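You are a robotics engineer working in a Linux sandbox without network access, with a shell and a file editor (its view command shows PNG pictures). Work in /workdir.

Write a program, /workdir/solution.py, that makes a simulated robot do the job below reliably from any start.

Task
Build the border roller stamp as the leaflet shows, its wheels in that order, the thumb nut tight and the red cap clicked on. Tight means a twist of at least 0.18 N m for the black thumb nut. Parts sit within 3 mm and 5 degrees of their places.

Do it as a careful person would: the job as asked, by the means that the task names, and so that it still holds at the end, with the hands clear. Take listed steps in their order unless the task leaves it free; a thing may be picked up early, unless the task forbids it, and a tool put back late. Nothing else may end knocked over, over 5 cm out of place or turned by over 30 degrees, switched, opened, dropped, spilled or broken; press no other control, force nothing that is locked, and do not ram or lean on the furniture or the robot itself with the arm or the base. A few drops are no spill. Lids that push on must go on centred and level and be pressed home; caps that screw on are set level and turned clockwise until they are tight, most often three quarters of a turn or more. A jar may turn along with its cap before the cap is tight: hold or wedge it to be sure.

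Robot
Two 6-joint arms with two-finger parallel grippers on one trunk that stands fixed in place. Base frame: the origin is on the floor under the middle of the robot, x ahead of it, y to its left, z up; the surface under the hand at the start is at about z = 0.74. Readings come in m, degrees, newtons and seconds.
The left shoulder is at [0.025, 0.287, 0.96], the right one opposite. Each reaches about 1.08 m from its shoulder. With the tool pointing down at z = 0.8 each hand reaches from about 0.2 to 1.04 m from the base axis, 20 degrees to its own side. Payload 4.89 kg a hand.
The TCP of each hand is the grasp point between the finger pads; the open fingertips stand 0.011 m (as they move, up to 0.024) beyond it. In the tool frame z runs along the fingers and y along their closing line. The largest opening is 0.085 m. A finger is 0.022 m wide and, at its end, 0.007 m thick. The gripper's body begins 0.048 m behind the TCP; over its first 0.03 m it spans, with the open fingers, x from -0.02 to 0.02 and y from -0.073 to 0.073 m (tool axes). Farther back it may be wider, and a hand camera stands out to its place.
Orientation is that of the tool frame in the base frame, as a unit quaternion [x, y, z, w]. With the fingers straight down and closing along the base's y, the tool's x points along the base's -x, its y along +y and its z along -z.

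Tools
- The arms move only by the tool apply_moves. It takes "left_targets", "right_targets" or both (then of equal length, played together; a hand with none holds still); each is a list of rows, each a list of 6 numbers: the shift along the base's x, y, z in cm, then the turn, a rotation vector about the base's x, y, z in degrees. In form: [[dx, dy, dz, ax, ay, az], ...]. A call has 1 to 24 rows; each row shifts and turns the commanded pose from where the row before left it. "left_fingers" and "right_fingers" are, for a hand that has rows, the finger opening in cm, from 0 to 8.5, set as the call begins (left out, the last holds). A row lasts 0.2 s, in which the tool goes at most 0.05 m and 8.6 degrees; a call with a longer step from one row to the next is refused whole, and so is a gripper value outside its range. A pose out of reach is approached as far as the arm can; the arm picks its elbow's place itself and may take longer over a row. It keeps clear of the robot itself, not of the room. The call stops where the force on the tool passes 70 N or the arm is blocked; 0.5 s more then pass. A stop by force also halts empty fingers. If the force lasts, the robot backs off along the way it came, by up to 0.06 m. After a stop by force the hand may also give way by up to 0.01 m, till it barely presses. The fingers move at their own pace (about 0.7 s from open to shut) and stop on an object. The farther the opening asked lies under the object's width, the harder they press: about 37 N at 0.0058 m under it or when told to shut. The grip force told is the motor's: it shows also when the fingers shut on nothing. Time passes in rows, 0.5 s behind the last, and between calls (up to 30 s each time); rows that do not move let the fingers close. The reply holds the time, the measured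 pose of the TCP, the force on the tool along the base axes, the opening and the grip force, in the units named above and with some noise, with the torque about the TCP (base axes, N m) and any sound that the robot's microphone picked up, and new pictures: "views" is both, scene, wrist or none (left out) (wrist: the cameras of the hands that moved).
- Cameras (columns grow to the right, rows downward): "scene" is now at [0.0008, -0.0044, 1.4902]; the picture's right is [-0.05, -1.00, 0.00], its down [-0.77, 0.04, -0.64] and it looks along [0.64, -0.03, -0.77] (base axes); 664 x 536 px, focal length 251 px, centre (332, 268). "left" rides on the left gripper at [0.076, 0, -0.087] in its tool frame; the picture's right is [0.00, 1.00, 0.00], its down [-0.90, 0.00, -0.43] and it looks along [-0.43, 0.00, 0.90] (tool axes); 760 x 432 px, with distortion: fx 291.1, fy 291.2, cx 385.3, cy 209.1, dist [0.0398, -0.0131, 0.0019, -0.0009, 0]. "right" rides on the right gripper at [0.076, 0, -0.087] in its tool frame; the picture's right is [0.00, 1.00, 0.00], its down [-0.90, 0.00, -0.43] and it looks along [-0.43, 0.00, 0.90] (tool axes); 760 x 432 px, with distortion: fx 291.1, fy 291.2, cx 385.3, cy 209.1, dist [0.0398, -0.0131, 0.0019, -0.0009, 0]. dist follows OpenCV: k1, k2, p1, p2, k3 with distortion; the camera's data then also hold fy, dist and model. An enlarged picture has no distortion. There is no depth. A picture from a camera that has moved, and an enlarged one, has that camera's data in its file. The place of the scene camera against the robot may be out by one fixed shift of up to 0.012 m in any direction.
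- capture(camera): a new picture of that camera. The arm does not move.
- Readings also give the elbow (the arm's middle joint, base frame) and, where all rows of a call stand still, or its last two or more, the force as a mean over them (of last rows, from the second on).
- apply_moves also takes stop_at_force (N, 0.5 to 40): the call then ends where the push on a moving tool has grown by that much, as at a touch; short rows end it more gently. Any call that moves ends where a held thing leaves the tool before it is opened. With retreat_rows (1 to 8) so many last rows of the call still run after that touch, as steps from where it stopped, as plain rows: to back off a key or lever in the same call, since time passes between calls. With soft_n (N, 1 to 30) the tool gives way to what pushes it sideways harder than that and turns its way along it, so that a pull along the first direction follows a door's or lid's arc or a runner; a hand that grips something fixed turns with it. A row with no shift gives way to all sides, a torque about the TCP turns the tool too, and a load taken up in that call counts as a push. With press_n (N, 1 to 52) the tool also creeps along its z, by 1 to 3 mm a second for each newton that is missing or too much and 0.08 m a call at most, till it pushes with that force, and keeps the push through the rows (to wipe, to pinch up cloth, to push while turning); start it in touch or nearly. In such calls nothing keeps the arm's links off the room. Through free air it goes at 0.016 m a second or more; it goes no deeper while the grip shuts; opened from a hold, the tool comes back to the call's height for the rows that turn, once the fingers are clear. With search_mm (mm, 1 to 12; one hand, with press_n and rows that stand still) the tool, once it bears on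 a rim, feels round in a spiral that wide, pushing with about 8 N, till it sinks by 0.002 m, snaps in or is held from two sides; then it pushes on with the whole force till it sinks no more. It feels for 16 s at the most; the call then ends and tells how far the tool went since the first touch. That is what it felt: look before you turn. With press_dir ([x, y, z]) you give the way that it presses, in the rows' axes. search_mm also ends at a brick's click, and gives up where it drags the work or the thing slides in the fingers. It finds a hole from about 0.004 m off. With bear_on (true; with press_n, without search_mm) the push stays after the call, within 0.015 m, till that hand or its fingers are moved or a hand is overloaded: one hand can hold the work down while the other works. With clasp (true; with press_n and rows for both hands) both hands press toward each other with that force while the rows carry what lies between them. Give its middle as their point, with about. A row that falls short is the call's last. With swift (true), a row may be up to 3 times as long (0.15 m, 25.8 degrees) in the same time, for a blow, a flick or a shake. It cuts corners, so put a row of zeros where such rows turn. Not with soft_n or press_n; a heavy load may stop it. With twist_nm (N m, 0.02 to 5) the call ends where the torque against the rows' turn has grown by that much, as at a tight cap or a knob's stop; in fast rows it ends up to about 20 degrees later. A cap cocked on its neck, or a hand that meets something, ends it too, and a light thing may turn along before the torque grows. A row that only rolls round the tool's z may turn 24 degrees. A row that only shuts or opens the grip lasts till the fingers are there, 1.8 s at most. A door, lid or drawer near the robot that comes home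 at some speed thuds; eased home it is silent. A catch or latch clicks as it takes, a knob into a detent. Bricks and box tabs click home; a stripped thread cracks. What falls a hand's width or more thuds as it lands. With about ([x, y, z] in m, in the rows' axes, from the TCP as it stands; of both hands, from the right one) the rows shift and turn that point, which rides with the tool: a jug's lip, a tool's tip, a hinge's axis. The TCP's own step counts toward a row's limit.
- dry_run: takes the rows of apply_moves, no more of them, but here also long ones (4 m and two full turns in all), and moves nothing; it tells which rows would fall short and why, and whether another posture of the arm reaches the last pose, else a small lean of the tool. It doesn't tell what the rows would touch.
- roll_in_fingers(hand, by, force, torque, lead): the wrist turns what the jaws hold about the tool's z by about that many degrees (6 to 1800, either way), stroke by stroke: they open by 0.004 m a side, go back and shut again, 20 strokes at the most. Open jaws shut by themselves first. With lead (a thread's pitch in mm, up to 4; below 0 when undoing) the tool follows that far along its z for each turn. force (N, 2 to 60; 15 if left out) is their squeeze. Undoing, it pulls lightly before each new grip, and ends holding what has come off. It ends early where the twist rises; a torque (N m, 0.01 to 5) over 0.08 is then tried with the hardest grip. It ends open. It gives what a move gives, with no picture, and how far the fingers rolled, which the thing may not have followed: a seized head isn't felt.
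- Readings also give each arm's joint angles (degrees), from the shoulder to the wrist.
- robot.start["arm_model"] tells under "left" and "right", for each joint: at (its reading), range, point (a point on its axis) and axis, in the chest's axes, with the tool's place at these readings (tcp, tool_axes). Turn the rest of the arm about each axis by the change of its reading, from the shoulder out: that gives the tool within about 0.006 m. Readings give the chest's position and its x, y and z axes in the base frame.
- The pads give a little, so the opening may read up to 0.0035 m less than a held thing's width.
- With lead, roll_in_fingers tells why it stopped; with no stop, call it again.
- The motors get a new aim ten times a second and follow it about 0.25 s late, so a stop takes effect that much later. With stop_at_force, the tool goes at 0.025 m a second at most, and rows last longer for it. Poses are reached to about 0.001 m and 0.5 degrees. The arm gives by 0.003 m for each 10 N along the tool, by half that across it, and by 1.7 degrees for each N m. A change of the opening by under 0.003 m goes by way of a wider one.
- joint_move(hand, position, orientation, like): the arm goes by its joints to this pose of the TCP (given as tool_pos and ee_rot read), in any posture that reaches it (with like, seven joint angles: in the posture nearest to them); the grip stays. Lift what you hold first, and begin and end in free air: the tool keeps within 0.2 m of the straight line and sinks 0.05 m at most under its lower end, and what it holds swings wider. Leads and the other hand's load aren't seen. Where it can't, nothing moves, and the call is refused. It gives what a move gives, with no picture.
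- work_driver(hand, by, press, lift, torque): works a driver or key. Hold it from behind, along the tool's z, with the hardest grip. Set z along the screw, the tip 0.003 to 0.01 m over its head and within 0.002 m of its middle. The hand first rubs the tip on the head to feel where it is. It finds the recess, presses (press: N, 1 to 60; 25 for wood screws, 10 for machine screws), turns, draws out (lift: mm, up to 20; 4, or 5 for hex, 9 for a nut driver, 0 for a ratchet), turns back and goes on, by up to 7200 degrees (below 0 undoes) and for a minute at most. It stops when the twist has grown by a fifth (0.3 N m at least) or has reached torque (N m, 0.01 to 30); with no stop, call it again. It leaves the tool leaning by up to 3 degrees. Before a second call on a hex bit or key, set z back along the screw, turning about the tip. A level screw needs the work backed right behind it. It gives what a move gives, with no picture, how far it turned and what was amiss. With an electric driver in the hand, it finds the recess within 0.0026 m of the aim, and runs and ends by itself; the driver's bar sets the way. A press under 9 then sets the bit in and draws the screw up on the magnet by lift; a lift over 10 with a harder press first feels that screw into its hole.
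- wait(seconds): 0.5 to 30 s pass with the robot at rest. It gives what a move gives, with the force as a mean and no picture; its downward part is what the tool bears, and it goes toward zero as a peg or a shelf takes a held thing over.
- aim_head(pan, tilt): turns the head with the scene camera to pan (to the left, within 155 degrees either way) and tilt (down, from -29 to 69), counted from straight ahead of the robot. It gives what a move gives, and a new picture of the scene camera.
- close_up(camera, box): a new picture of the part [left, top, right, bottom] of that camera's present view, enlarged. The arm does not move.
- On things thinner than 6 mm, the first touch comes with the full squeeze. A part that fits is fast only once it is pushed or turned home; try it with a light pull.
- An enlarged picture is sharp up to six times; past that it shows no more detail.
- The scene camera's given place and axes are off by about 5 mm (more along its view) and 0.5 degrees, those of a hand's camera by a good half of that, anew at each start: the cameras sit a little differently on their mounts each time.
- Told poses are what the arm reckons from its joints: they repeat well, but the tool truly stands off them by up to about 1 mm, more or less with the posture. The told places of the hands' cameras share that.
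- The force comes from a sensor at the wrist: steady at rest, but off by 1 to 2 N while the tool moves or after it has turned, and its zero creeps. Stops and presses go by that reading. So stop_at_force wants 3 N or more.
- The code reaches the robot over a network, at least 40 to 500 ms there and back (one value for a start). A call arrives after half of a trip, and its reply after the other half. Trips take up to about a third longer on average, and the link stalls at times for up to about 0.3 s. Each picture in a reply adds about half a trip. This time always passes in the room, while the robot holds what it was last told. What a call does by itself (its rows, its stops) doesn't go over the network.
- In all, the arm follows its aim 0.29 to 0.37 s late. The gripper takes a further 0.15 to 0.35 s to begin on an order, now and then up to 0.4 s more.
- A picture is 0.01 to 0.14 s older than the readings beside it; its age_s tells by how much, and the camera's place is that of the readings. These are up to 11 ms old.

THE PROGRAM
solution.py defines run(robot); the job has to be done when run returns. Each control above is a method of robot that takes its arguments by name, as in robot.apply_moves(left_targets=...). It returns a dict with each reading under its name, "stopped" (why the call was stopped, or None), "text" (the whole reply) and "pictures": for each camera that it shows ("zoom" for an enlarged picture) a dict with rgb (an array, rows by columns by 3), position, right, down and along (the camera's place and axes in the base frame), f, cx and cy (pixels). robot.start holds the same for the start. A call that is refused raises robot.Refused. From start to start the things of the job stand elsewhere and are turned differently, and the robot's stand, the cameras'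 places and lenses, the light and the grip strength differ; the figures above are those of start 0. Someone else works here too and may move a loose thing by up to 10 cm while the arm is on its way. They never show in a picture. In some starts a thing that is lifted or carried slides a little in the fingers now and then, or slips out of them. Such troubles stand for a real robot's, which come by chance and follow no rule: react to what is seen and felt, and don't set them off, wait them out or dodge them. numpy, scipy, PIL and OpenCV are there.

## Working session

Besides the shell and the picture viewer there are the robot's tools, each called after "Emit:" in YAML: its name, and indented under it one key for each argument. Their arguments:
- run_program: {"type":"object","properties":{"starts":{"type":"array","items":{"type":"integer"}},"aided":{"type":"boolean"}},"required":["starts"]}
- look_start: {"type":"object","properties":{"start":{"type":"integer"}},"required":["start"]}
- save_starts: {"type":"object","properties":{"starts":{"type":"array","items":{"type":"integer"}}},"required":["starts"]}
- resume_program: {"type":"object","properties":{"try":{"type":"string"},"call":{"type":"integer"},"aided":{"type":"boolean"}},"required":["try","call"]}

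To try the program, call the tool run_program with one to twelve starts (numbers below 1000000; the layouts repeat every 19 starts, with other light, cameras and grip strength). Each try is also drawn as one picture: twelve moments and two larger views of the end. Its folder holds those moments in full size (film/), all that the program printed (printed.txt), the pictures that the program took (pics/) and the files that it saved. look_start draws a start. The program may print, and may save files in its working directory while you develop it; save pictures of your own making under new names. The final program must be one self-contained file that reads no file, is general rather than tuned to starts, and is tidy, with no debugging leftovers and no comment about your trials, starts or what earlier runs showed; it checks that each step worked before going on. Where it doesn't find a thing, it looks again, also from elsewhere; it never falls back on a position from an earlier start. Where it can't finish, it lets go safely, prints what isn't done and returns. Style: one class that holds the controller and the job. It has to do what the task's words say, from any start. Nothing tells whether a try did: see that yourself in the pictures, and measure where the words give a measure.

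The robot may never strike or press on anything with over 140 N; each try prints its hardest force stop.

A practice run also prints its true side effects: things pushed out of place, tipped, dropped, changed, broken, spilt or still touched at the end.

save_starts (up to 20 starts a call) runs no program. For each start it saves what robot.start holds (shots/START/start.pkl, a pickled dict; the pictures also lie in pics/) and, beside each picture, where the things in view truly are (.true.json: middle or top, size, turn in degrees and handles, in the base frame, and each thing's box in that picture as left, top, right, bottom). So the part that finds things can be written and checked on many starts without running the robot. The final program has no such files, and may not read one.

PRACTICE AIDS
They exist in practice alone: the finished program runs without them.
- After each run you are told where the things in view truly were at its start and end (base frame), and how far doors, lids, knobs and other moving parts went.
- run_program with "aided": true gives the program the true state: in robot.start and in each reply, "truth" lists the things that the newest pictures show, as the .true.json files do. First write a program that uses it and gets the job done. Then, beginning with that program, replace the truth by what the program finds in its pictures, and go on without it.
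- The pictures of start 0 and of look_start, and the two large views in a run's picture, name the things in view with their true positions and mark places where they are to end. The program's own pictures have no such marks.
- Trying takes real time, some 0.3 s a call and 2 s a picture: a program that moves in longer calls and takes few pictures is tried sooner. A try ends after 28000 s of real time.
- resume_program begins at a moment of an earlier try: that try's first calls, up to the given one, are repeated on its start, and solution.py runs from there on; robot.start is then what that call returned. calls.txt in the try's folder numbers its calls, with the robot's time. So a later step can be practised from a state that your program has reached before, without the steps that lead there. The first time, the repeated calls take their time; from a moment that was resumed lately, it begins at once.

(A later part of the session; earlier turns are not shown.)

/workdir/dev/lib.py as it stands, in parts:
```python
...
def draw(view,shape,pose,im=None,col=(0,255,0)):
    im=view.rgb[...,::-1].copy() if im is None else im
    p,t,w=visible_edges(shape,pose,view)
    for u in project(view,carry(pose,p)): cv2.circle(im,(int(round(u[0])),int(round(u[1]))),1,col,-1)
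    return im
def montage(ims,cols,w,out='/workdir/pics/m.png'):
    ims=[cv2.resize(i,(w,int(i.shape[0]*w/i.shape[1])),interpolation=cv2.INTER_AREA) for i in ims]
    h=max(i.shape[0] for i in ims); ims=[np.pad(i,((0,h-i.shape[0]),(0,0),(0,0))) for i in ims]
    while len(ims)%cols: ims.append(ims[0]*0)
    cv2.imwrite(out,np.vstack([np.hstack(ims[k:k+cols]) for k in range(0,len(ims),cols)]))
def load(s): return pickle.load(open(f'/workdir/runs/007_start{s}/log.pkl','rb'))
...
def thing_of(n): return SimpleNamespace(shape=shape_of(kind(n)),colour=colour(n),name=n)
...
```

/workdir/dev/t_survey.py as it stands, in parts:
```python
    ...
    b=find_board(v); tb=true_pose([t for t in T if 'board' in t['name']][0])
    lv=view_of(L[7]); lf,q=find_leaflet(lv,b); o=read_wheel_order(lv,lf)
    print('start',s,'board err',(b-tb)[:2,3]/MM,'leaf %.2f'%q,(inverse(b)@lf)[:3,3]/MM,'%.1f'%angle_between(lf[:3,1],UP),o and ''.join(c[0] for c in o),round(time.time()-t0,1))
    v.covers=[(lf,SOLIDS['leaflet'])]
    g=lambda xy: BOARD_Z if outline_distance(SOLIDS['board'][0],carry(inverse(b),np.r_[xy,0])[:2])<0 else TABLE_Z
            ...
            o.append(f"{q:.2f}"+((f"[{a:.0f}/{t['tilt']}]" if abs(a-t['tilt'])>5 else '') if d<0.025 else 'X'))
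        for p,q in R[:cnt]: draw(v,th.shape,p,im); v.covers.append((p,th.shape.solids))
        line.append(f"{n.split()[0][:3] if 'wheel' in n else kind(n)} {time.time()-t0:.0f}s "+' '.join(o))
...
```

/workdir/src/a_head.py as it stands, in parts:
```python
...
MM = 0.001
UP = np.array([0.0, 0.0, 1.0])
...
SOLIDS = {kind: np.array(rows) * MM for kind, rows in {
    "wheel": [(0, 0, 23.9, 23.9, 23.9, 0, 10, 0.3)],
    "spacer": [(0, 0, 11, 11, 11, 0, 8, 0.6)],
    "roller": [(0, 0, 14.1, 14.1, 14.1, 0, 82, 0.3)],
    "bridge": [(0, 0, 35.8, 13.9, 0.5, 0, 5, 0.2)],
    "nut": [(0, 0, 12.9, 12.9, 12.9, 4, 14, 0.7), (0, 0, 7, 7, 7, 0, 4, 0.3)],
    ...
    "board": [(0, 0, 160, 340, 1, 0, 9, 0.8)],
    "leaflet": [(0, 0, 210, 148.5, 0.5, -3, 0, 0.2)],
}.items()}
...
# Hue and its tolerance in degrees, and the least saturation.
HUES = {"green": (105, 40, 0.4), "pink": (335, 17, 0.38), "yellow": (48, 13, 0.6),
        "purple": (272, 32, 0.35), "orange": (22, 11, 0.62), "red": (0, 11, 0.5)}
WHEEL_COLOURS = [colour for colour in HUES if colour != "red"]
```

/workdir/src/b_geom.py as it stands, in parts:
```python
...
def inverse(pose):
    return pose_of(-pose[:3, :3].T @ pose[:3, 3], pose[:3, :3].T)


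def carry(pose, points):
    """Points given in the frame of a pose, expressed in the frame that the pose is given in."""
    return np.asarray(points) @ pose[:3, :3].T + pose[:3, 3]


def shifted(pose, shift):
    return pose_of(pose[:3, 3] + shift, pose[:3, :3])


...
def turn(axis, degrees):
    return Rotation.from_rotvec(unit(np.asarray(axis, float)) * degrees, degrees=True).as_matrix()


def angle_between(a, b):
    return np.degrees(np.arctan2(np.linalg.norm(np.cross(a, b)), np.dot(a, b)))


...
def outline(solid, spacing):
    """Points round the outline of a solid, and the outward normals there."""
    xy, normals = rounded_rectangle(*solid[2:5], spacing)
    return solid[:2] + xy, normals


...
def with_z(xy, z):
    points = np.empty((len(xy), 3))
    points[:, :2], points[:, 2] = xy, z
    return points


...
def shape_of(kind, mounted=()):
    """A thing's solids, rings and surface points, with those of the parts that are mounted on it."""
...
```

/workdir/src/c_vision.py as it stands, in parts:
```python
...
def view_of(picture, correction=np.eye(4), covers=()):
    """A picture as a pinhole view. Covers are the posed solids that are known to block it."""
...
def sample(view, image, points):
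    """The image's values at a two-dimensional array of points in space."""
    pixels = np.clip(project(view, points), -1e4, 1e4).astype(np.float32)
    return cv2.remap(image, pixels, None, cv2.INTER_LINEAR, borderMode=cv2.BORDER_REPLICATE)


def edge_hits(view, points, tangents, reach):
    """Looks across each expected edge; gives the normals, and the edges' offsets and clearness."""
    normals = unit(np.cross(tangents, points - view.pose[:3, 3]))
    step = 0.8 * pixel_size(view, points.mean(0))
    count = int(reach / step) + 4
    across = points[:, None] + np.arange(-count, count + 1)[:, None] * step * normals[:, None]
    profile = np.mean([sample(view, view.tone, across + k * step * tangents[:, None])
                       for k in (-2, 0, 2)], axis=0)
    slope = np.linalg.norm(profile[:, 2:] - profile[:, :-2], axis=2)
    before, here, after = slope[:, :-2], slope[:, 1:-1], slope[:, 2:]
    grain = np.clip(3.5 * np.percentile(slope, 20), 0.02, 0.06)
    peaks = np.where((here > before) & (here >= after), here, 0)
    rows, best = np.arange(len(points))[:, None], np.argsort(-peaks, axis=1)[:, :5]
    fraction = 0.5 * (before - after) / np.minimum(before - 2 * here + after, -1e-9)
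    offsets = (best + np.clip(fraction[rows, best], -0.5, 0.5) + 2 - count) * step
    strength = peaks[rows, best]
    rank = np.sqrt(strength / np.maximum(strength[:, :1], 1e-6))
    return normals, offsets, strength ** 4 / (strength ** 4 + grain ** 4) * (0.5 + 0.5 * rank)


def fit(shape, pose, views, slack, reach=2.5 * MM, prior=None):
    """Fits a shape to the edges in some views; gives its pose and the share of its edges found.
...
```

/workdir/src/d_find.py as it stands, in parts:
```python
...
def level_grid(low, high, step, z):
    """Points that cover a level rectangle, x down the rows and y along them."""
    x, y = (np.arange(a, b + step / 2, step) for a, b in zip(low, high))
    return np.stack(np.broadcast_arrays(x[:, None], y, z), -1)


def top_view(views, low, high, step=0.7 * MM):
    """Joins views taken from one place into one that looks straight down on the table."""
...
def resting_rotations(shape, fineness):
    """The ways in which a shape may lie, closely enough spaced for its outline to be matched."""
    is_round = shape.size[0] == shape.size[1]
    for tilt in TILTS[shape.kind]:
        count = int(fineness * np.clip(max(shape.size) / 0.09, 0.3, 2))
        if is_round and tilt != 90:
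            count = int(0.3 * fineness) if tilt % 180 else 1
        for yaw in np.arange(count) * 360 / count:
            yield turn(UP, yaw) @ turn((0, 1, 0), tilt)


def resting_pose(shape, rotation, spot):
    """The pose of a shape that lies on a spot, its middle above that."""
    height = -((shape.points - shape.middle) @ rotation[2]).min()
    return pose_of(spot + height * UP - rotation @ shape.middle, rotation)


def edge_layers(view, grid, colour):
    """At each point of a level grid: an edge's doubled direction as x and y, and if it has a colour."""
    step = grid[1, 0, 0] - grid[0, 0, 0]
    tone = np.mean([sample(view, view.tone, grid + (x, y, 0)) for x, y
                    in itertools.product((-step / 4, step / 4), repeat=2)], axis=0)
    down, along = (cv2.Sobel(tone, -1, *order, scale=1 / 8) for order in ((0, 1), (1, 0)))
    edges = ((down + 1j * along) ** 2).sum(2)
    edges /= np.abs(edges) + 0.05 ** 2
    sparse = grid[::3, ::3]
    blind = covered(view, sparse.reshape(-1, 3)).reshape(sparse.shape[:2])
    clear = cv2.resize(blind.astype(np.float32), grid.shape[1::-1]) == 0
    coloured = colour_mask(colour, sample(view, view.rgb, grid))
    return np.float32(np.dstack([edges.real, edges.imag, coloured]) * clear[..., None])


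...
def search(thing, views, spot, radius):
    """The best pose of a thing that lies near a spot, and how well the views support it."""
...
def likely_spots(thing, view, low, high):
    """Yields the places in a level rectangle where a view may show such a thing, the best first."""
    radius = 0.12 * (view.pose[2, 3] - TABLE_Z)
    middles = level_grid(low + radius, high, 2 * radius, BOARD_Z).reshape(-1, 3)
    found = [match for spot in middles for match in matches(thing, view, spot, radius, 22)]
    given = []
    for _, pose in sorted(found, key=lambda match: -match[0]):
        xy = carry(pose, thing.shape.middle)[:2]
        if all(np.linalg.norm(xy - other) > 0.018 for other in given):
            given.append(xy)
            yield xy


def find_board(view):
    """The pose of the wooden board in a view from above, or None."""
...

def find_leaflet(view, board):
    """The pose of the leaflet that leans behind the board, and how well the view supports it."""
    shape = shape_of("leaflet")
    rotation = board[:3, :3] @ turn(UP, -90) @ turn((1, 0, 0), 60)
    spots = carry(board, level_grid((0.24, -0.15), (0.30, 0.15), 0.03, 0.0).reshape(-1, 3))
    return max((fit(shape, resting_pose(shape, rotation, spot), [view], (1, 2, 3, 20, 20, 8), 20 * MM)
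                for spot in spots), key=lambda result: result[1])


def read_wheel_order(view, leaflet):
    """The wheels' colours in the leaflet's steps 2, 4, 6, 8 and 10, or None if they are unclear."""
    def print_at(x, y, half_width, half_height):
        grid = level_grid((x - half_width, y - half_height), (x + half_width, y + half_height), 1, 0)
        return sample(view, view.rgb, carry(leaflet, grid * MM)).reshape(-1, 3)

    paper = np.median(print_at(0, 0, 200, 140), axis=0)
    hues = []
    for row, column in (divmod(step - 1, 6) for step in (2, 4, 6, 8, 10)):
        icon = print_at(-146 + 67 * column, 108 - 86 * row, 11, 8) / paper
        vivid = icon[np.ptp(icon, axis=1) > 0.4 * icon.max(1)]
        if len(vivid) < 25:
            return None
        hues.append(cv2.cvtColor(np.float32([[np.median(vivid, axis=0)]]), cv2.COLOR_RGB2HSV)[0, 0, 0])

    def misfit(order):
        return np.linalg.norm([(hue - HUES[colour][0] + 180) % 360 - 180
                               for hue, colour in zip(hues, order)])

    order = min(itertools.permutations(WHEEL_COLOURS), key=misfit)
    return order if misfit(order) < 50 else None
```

View /workdir/pics/m.png

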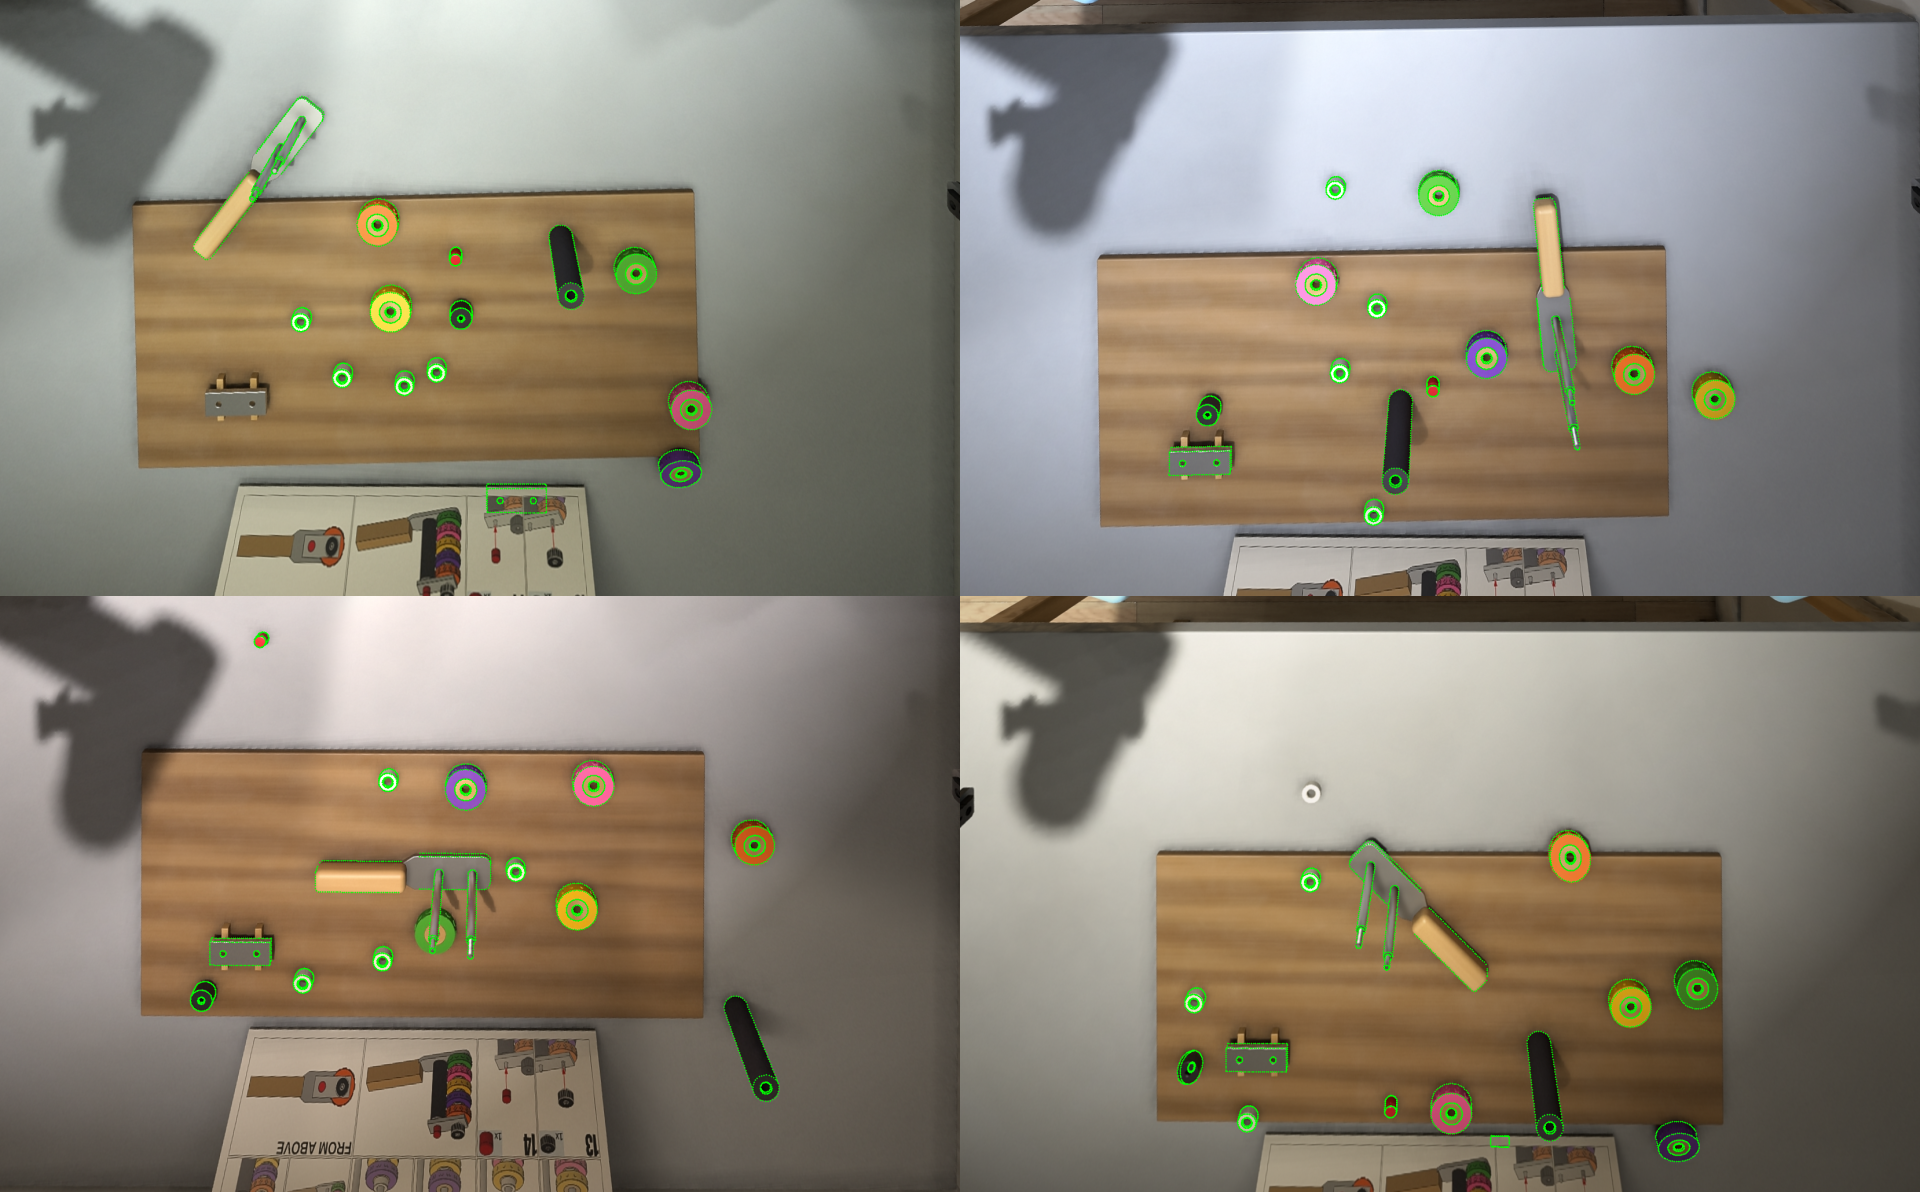

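```bash
cd /workdir && python3 - <<'E'
s=open('src/a_head.py').read()
s=s.replace('''HUES = {"green": (105, 40, 0.4), "pink": (335, 17, 0.38), "yellow": (48, 13, 0.6),
        "purple": (272, 32, 0.35), "orange": (22, 11, 0.62), "red": (0, 11, 0.5)}''','''HUES = {"green": (105, 35, 0.35), "pink": (328, 26, 0.28), "yellow": (51, 15, 0.5),
        "purple": (270, 28, 0.35), "orange": (22, 13, 0.6), "red": (0, 12, 0.5)}''')
open('src/a_head.py','w').write(s)
s=open('src/c_vision.py').read()
s=s.replace('''    profile = np.mean([sample(view, view.tone, across + k * step * tangents[:, None])
                       for k in (-2, 0, 2)], axis=0)
''','''    strips = [sample(view, view.tone, across + k * step * tangents[:, None]) for k in (-2, 0, 2)]
    profile = np.mean(strips, axis=0)
    askew = np.linalg.norm(strips[2] - strips[0], axis=2)[:, 2:-2]
''')
s=s.replace("peaks = np.where((here > before) & (here >= after), here, 0)","peaks = np.where((here > before) & (here >= after) & (here > askew), here, 0)")
s=s.replace("0.02, 0.06)","0.025, 0.06)")
open('src/c_vision.py','w').write(s)
s=open('src/d_find.py').read()
s=s.replace("sparse = grid[::3, ::3]","sparse = grid[::2, ::2]").replace("grid.shape[1::-1]) == 0","grid.shape[1::-1]) < 0.2")
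s=s.replace('''        count = int(fineness * np.clip(max(shape.size) / 0.09, 0.3, 2))
        if is_round and tilt != 90:
            count = int(0.3 * fineness) if tilt % 180 else 1
        for yaw in np.arange(count) * 360 / count:
''','''        length = 0.02 if is_round and tilt != 90 else max(shape.size)
        count = 1 if is_round and tilt % 180 == 0 else 4 * int(fineness * np.clip(5 * length, 0.08, 0.5))
        for yaw in np.arange(count) * 360 / count:
''')
s=s.replace("radius, 22)]","radius, 28)]")
a=s.index('def find_leaflet'); b=s.index('def read_wheel')
s=s[:a]+'''def find_leaflet(view, board):
    """The pose of the leaflet, the light sheet that leans behind the board, or None."""
    shape = shape_of("leaflet")
    xy, normals = outline(shape.solids[0], 10 * MM)
    shifts = level_grid((0.2, -0.2), (0.34, 0.2), 4 * MM, 0.0).reshape(-1, 1, 3) @ board[:3, :3].T
    found = []
    for yaw in range(-6, 7, 2):
        rotation = board[:3, :3] @ turn(UP, yaw - 90) @ turn((1, 0, 0), 60)
        pose = resting_pose(shape, rotation, board[:3, 3])
        paper, beside = (sample(view, view.tone, carry(pose, with_z(xy + out * normals, 0)) + shifts)
                         for out in (-4 * MM, 4 * MM))
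        scores = np.tanh((paper - beside).mean(2) / 0.1).mean(1)
        found.append((scores.max(), shifted(pose, shifts[scores.argmax(), 0])))
    score, pose = max(found, key=lambda match: match[0])
    return fit(shape, pose, [view], (1, 2, 2, 5, 5, 5), 5 * MM)[0] if score > 0.5 else None


'''+s[b:]
open('src/d_find.py','w').write(s)
s=open('dev/t_survey.py').read()
s=s.replace("lf,q=find_leaflet(lv,b)","lf=find_leaflet(lv,b); q=0")
s=s.replace("v.covers=[(lf,SOLIDS['leaflet'])]","near=lambda p: shifted(p,0.04*(v.pose[:3,3]-p[:3,3])); v.covers=[(near(lf),SOLIDS['leaflet'])]").replace("append((p,th","append((near(p),th")
open('dev/t_survey.py','w').write(s)
E
cd dev; export OMP_NUM_THREADS=1 OPENBLAS_NUM_THREADS=1; time (python3 t_survey.py 0 1 2 3 > /tmp/a & python3 t_survey.py 4 5 6 7 >/tmp/b; wait); cat /tmp/a /tmp/b
```

```text
start 0 board err [-9.85 -3.31] leaf 0.00 [272.74 -18.27 130.6 ] 30.6 gpypo 1.5
    frame 14s 0.82 0.33X 0.33X | roller 6s 0.92 0.56X 0.32X | bridge 4s 0.83 0.31X 0.30X | gre 2s 0.89 | pur 3s 0.88 0.26X | ora 3s 0.87 0.86 | yel 4s 0.86 | pin 3s 0.89 0.88 0.35X | nut 6s 0.86 0.47X 0.46X | spacer 7s 0.85 0.85 0.84 0.81 0.71X 0.67X | cap 2s 0.95
start 1 board err [-7.86  0.95] leaf 0.00 [242.83   1.61 129.73] 29.6 None 1.5
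    frame 20s 0.75 0.54X 0.50 | roller 7s 0.91 0.59X 0.36X | bridge 4s 0.84 0.34X 0.28X | gre 2s 0.90 | pur 3s 0.89 0.21X | ora 4s 0.88 | yel 3s 0.86 | pin 3s 0.85 0.34X 0.30X | nut 7s 0.82 0.26X 0.05X | spacer 7s 0.85 0.84 0.82 0.80 0.59X 0.53X | cap 3s 0.82[37/0]
start 2 board err [ 1.   -2.97] leaf 0.00 [253.21  25.46 138.71] 30.4 gpypo 1.5
    frame 15s 0.80 0.59X 0.32X | roller 5s 0.93 0.59X 0.54X | bridge 4s 0.84 0.50X 0.31X | gre 2s 0.89 | pur 2s 0.90 | ora 3s 0.87 0.87 | yel 3s 0.89 0.25X 0.22X | pin 3s 0.87 0.87 | nut 7s 0.85 0.67X 0.51X | spacer 6s 0.86 0.85 0.83 0.82 0.58X 0.23X | cap 2s 0.96 0.53[131/0]
start 3 board err [ 6.18 -3.44] leaf 0.00 [244.62 -51.12 126.79] 29.9 None 1.2
    frame 18s 0.79 0.79 0.56X | roller 7s 0.55X 0.31X | bridge 4s 0.86 0.34X 0.34X | gre 2s 0.85 | pur 2s 0.90 | ora 4s 0.88 | yel 3s 0.87 0.56[94/0] 0.32X | pin 3s 0.86 | nut 9s 0.89 0.53X 0.28X | spacer 7s 0.86 0.84 0.84 0.83 0.53X 0.46X | cap 3s 0.95
start 4 board err [-14.55   0.08] leaf 0.00 [252.55  -5.26 131.33] 31.4 gpypo 1.6
    frame 20s 0.81 0.56X 0.55X | roller 7s 0.92 0.60X 0.32X | bridge 5s 0.83 0.35X 0.34X | pin 3s 0.89 | yel 3s 0.86 | pur 3s 0.91 | gre 3s 0.88X 0.88 | ora 3s 0.88 | nut 9s 0.80 0.37X | spacer 8s 0.86 0.85 0.85 0.84 0.60X 0.48X | cap 3s 0.92
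start 5 board err [11.22 -8.81] leaf 0.00 [248.7   -6.8  126.07] 29.7 None 1.5
    frame 16s 0.82 0.58X 0.35X | roller 6s 0.92 0.60X 0.53X | bridge 4s 0.84X 0.32X 0.31X | pin 2s 0.89 | yel 2s 0.86 0.85 | pur 2s 0.90 | gre 2s 0.90 0.88 | ora 4s 0.89 0.56X 0.46X | nut 8s 0.89 0.55X 0.51X | spacer 7s 0.87 0.87 0.81 0.61X 0.51X 0.33X | cap 2s 0.93
start 6 board err [ 7.59 16.02] leaf 0.00 [252.15  -4.1  136.9 ] 29.7 gpypo 1.4
    frame 15s 0.84 0.84 0.40X | roller 5s 0.89 0.72X 0.60 | bridge 4s 0.82 0.32X 0.27X | pin 3s 0.89 0.89 0.04X | yel 3s 0.81 0.07X | pur 3s 0.86 0.85 0.21X | gre 3s 0.88 0.87 0.87 | ora 4s 0.84 0.59X 0.54X | nut 7s 0.72X 0.71[6/0] 0.63X | spacer 6s 0.85 0.82 0.81 0.81 0.41X 0.30X | cap 2s 0.94
start 7 board err [ 0.62 18.95] leaf 0.00 [244.74  -0.15 127.52] 29.7 None 1.1
    frame 19s 0.77 0.76 0.55X | roller 6s 0.94 0.57X 0.40X | bridge 4s 0.88 0.37X 0.34X | pin 3s 0.90 | yel 3s 0.87 | pur 3s 0.91 0.91 | gre 3s 0.87 0.38[86/15] | ora 4s 0.89 0.02X | nut 6s 0.87 0.61X | spacer 6s 0.86 0.85 0.84 0.84 0.48X 0.48X | cap 3s 0.96
real	4m3.293s
user	7m55.356s
sys	0m1.755s
```

```bash
cd /workdir && python3 - <<'E'
s=open('src/d_find.py').read()
s=s.replace('''    xy, normals = outline(shape.solids[0], 10 * MM)
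    shifts''','''    xy, normals = outline(shape.solids[0], 10 * MM)
    xy, normals = xy[normals[:, 1] > -0.5], normals[normals[:, 1] > -0.5]
    shifts''').replace("for out in (-4 * MM, 4 * MM))","for out in (-5 * MM, 5 * MM))").replace("(1, 2, 2, 5, 5, 5), 5 * MM)[0] if","(1, 2, 2, 5, 5, 5), 6 * MM)[0] if")
open('src/d_find.py','w').write(s)
E
sed -i 's/(0, 0, 210, 148.5, 0.5/(0, 0, 210, 150, 0.5/' src/a_head.py
cd dev; cat > t_leaf.py <<'E'
from lib import *
ims=[]
for s in range(8):
    T,L=pickle.load(open(f'scene{s}.pkl','rb')); v=view_of(L[7])
    tv=top_view([view_of(l) for l in L if l['tag']=='tile'],np.array([0.30,-0.58]),np.array([1.02,0.58])); b=find_board(tv)
    lf=find_leaflet(v,b); print((inverse(b)@lf)[:3,3]/MM,'%.1f'%angle_between(lf[:3,1],UP),read_wheel_order(v,lf))
    ims.append(draw(v,shape_of('leaflet'),lf))
ims.append(cv2.imread('../pics/top6.png'))
montage(ims,3,640)
E
python3 t_leaf.py
```

```text
[277.57 -17.1  126.98] 30.2 ('green', 'pink', 'yellow', 'purple', 'orange')
[269.89  -2.91 130.68] 29.6 ('green', 'pink', 'yellow', 'purple', 'orange')
[279.4   30.29 126.43] 29.9 ('green', 'pink', 'yellow', 'purple', 'orange')
[269.42 -45.5  128.73] 29.6 ('green', 'pink', 'yellow', 'purple', 'orange')
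[256.61  -4.35 127.95] 30.3 ('green', 'pink', 'yellow', 'purple', 'orange')
[254.72  -7.55 138.97] 29.7 ('green', 'pink', 'yellow', 'purple', 'orange')
[254.27  -2.04 134.5 ] 30.0 ('green', 'pink', 'yellow', 'purple', 'orange')
[270.69   3.29 128.95] 29.6 ('green', 'pink', 'yellow', 'purple', 'orange')
```

View /workdir/pics/m.png

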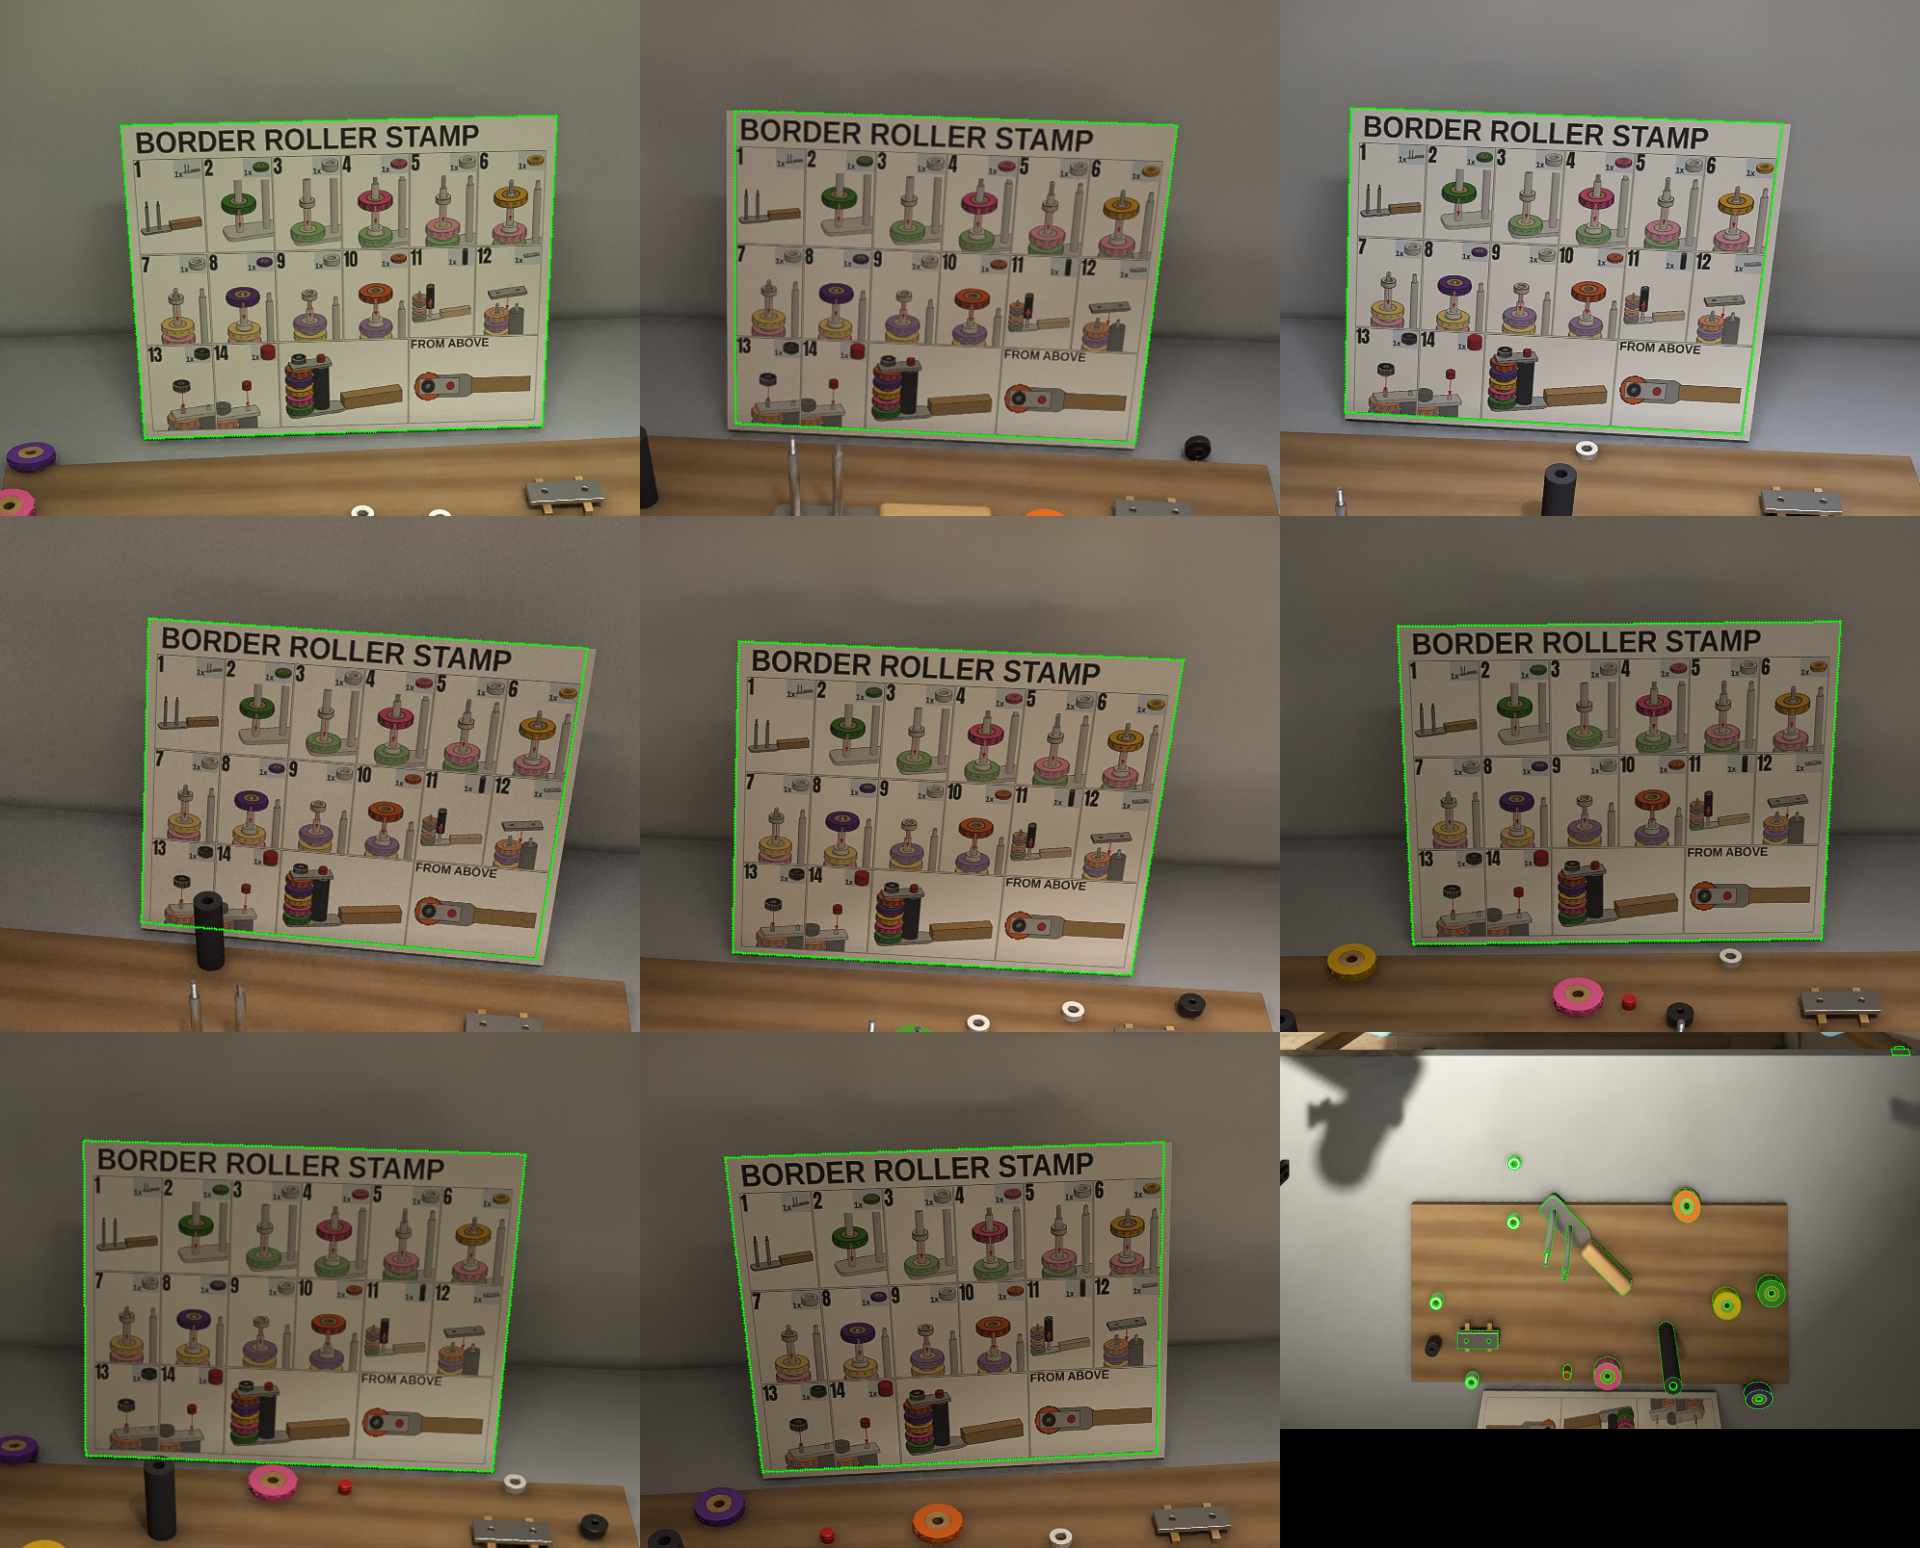

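```bash
cd /workdir && python3 - <<'E'
s=open('src/d_find.py').read()
a=s.index('    found = []\n    for yaw in range(-6'); b=s.index('def read_wheel')
s=s[:a]+'''    found = []
    for yaw, lift in itertools.product(range(-4, 5), (-3 * MM, 4 * MM, 11 * MM)):
        rotation = board[:3, :3] @ turn(UP, yaw - 90) @ turn((1, 0, 0), 60)
        pose = resting_pose(shape, rotation, board[:3, 3] + lift * UP)
        paper, beside = (sample(view, view.tone, carry(pose, with_z(xy + out * normals, 0)) + shifts)
                         for out in (-3.5 * MM, 3.5 * MM))
        scores = np.tanh((paper - beside).mean(2) / 0.1).mean(1)
        found.append((scores.max(), shifted(pose, shifts[scores.argmax(), 0])))
    score, pose = max(found, key=lambda match: match[0])
    return pose if score > 0.5 else None


'''+s[b:]
s=s.replace("outline(shape.solids[0], 10 * MM)","outline(shape.solids[0], 20 * MM)")
open('src/d_find.py','w').write(s)
E
cd dev; cat > t_hand.py <<'E'
from lib import *
C=pickle.load(open('cal.pkl','rb')); rng=np.random.default_rng(0); import collections
S=collections.defaultdict(list); ims=[]
for s in map(int,sys.argv[1:]):
    for l in load(s):
        if l['tag'].startswith('hover') or l['tag']=='frame0':
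            t=l.get('target') or [t for t in l['truth'] if 'frame' in t['name']][0]; th=thing_of(t['name']); v=view_of(l,C[s,l['hand']]); t0=time.time()
            spot=np.r_[t['centre'][:2]+rng.uniform(-5,5,2)*MM, BOARD_Z if t['foot_top_z'][0]>0.745 else TABLE_Z]
            p,q=search(th,[v],spot,0.012)
            if p is None: print(s,t['name'],'NONE'); continue
            e=(carry(p,th.shape.middle)-t['centre'])/MM; a=angle_between(p[:3,2],UP)
            S[th.shape.kind].append(np.r_[q,np.hypot(*e[:2]),e[2],abs(a-t['tilt']),time.time()-t0])
            if t['tilt']>2 or q<0.6 or abs(a-t['tilt'])>3 or np.linalg.norm(e)>4: print(s,t['name'],'%.2f'%q,e,'%.0f/%d'%(a,t['tilt']))
for k,x in S.items(): x=np.array(x); print(k,len(x),x.min(0),np.median(x,0),x.max(0))
E
export OMP_NUM_THREADS=1 OPENBLAS_NUM_THREADS=1; time (python3 t_hand.py 0 1 2 3 4 5 6 7 > /tmp/a & python3 t_leaf.py >/tmp/b; wait); cat /tmp/a /tmp/b
```

```text
0 purple stamp wheel 0.88 [0.36 0.47 1.19] 15/15
0 roller stamp frame 0.82 [ 1.21  0.77 -2.73] 4/4
0 roller stamp frame 0.90 [ 0.26 -0.12 -1.42] 4/4
1 black thumb nut 0.87 [ 0.47  0.2  -0.04] 90/90
3 green stamp wheel 0.89 [-0.93 -0.05 -3.27] 17/20
3 white spacer ring 0.90 [-1.11  0.3   1.98] 44/43
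4 green stamp wheel 0.83 [-2.06 -0.04  3.97] 3/0
5 white spacer ring 0.92 [ 0.06 -0.63  1.55] 50/48
6 purple stamp wheel 0.88 [ 0.21 -0.07  0.94] 12/12
6 orange stamp wheel 0.90 [ 1.15 -0.66 -3.74] 19/19
7 green stamp wheel 0.88 [ 0.69 -0.31 -0.87] 12/15
7 pink stamp wheel 0.81 [-0.19 -0.29  0.95] 13/13
7 white spacer ring 0.87 [-0.27 -0.44  1.66] 45/43
wheel 40 [ 0.76  0.12 -3.74  0.19  0.23] [0.85 0.65 0.76 0.56 0.27] [0.9  2.06 3.97 3.35 0.3 ]
roller 8 [0.87 0.17 0.15 0.1  0.21] [0.9  0.58 1.91 0.22 0.23] [0.91 1.68 2.38 0.3  0.25]
nut 8 [ 0.87  0.18 -0.79  0.39  0.31] [ 0.9   0.42 -0.02  1.35  0.34] [0.92 1.04 0.31 2.31 0.38]
frame 16 [ 0.71  0.14 -2.73  0.04  0.85] [ 0.81  0.52 -0.48  0.22  0.93] [0.9  2.3  0.39 0.54 1.05]
spacer 32 [0.82 0.07 0.71 1.05 0.22] [0.9  0.52 1.51 1.41 0.25] [0.92 1.55 2.38 2.45 0.29]
bridge 8 [ 0.73  0.14 -0.73  0.07  0.19] [ 0.79  0.62 -0.33  0.49  0.2 ] [0.83 1.19 0.29 1.57 0.21]
cap 8 [ 0.89  0.22 -1.73  0.52  0.25] [ 0.93  0.72 -0.01  1.73  0.27] [0.96 1.09 0.72 2.74 0.29]
[274.69 -15.95 128.4 ] 30.0 ('green', 'pink', 'yellow', 'purple', 'orange')
[246.74  -0.   142.43] 30.0 ('green', 'pink', 'yellow', 'purple', 'orange')
[258.67  28.01 135.41] 30.0 ('green', 'pink', 'yellow', 'purple', 'orange')
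[254.69 -47.97 135.41] 30.0 ('green', 'pink', 'yellow', 'purple', 'orange')
[254.72  -4.   128.41] 30.0 ('green', 'pink', 'yellow', 'purple', 'orange')
[262.74  -8.01 135.44] 30.0 ('green', 'pink', 'yellow', 'purple', 'orange')
[250.67   0.03 135.4 ] 30.0 ('green', 'pink', 'yellow', 'purple', 'orange')
[254.71   0.01 135.42] 30.0 ('green', 'pink', 'yellow', 'purple', 'orange')
real	0m43.394s
user	0m53.863s
sys	0m1.660s
```

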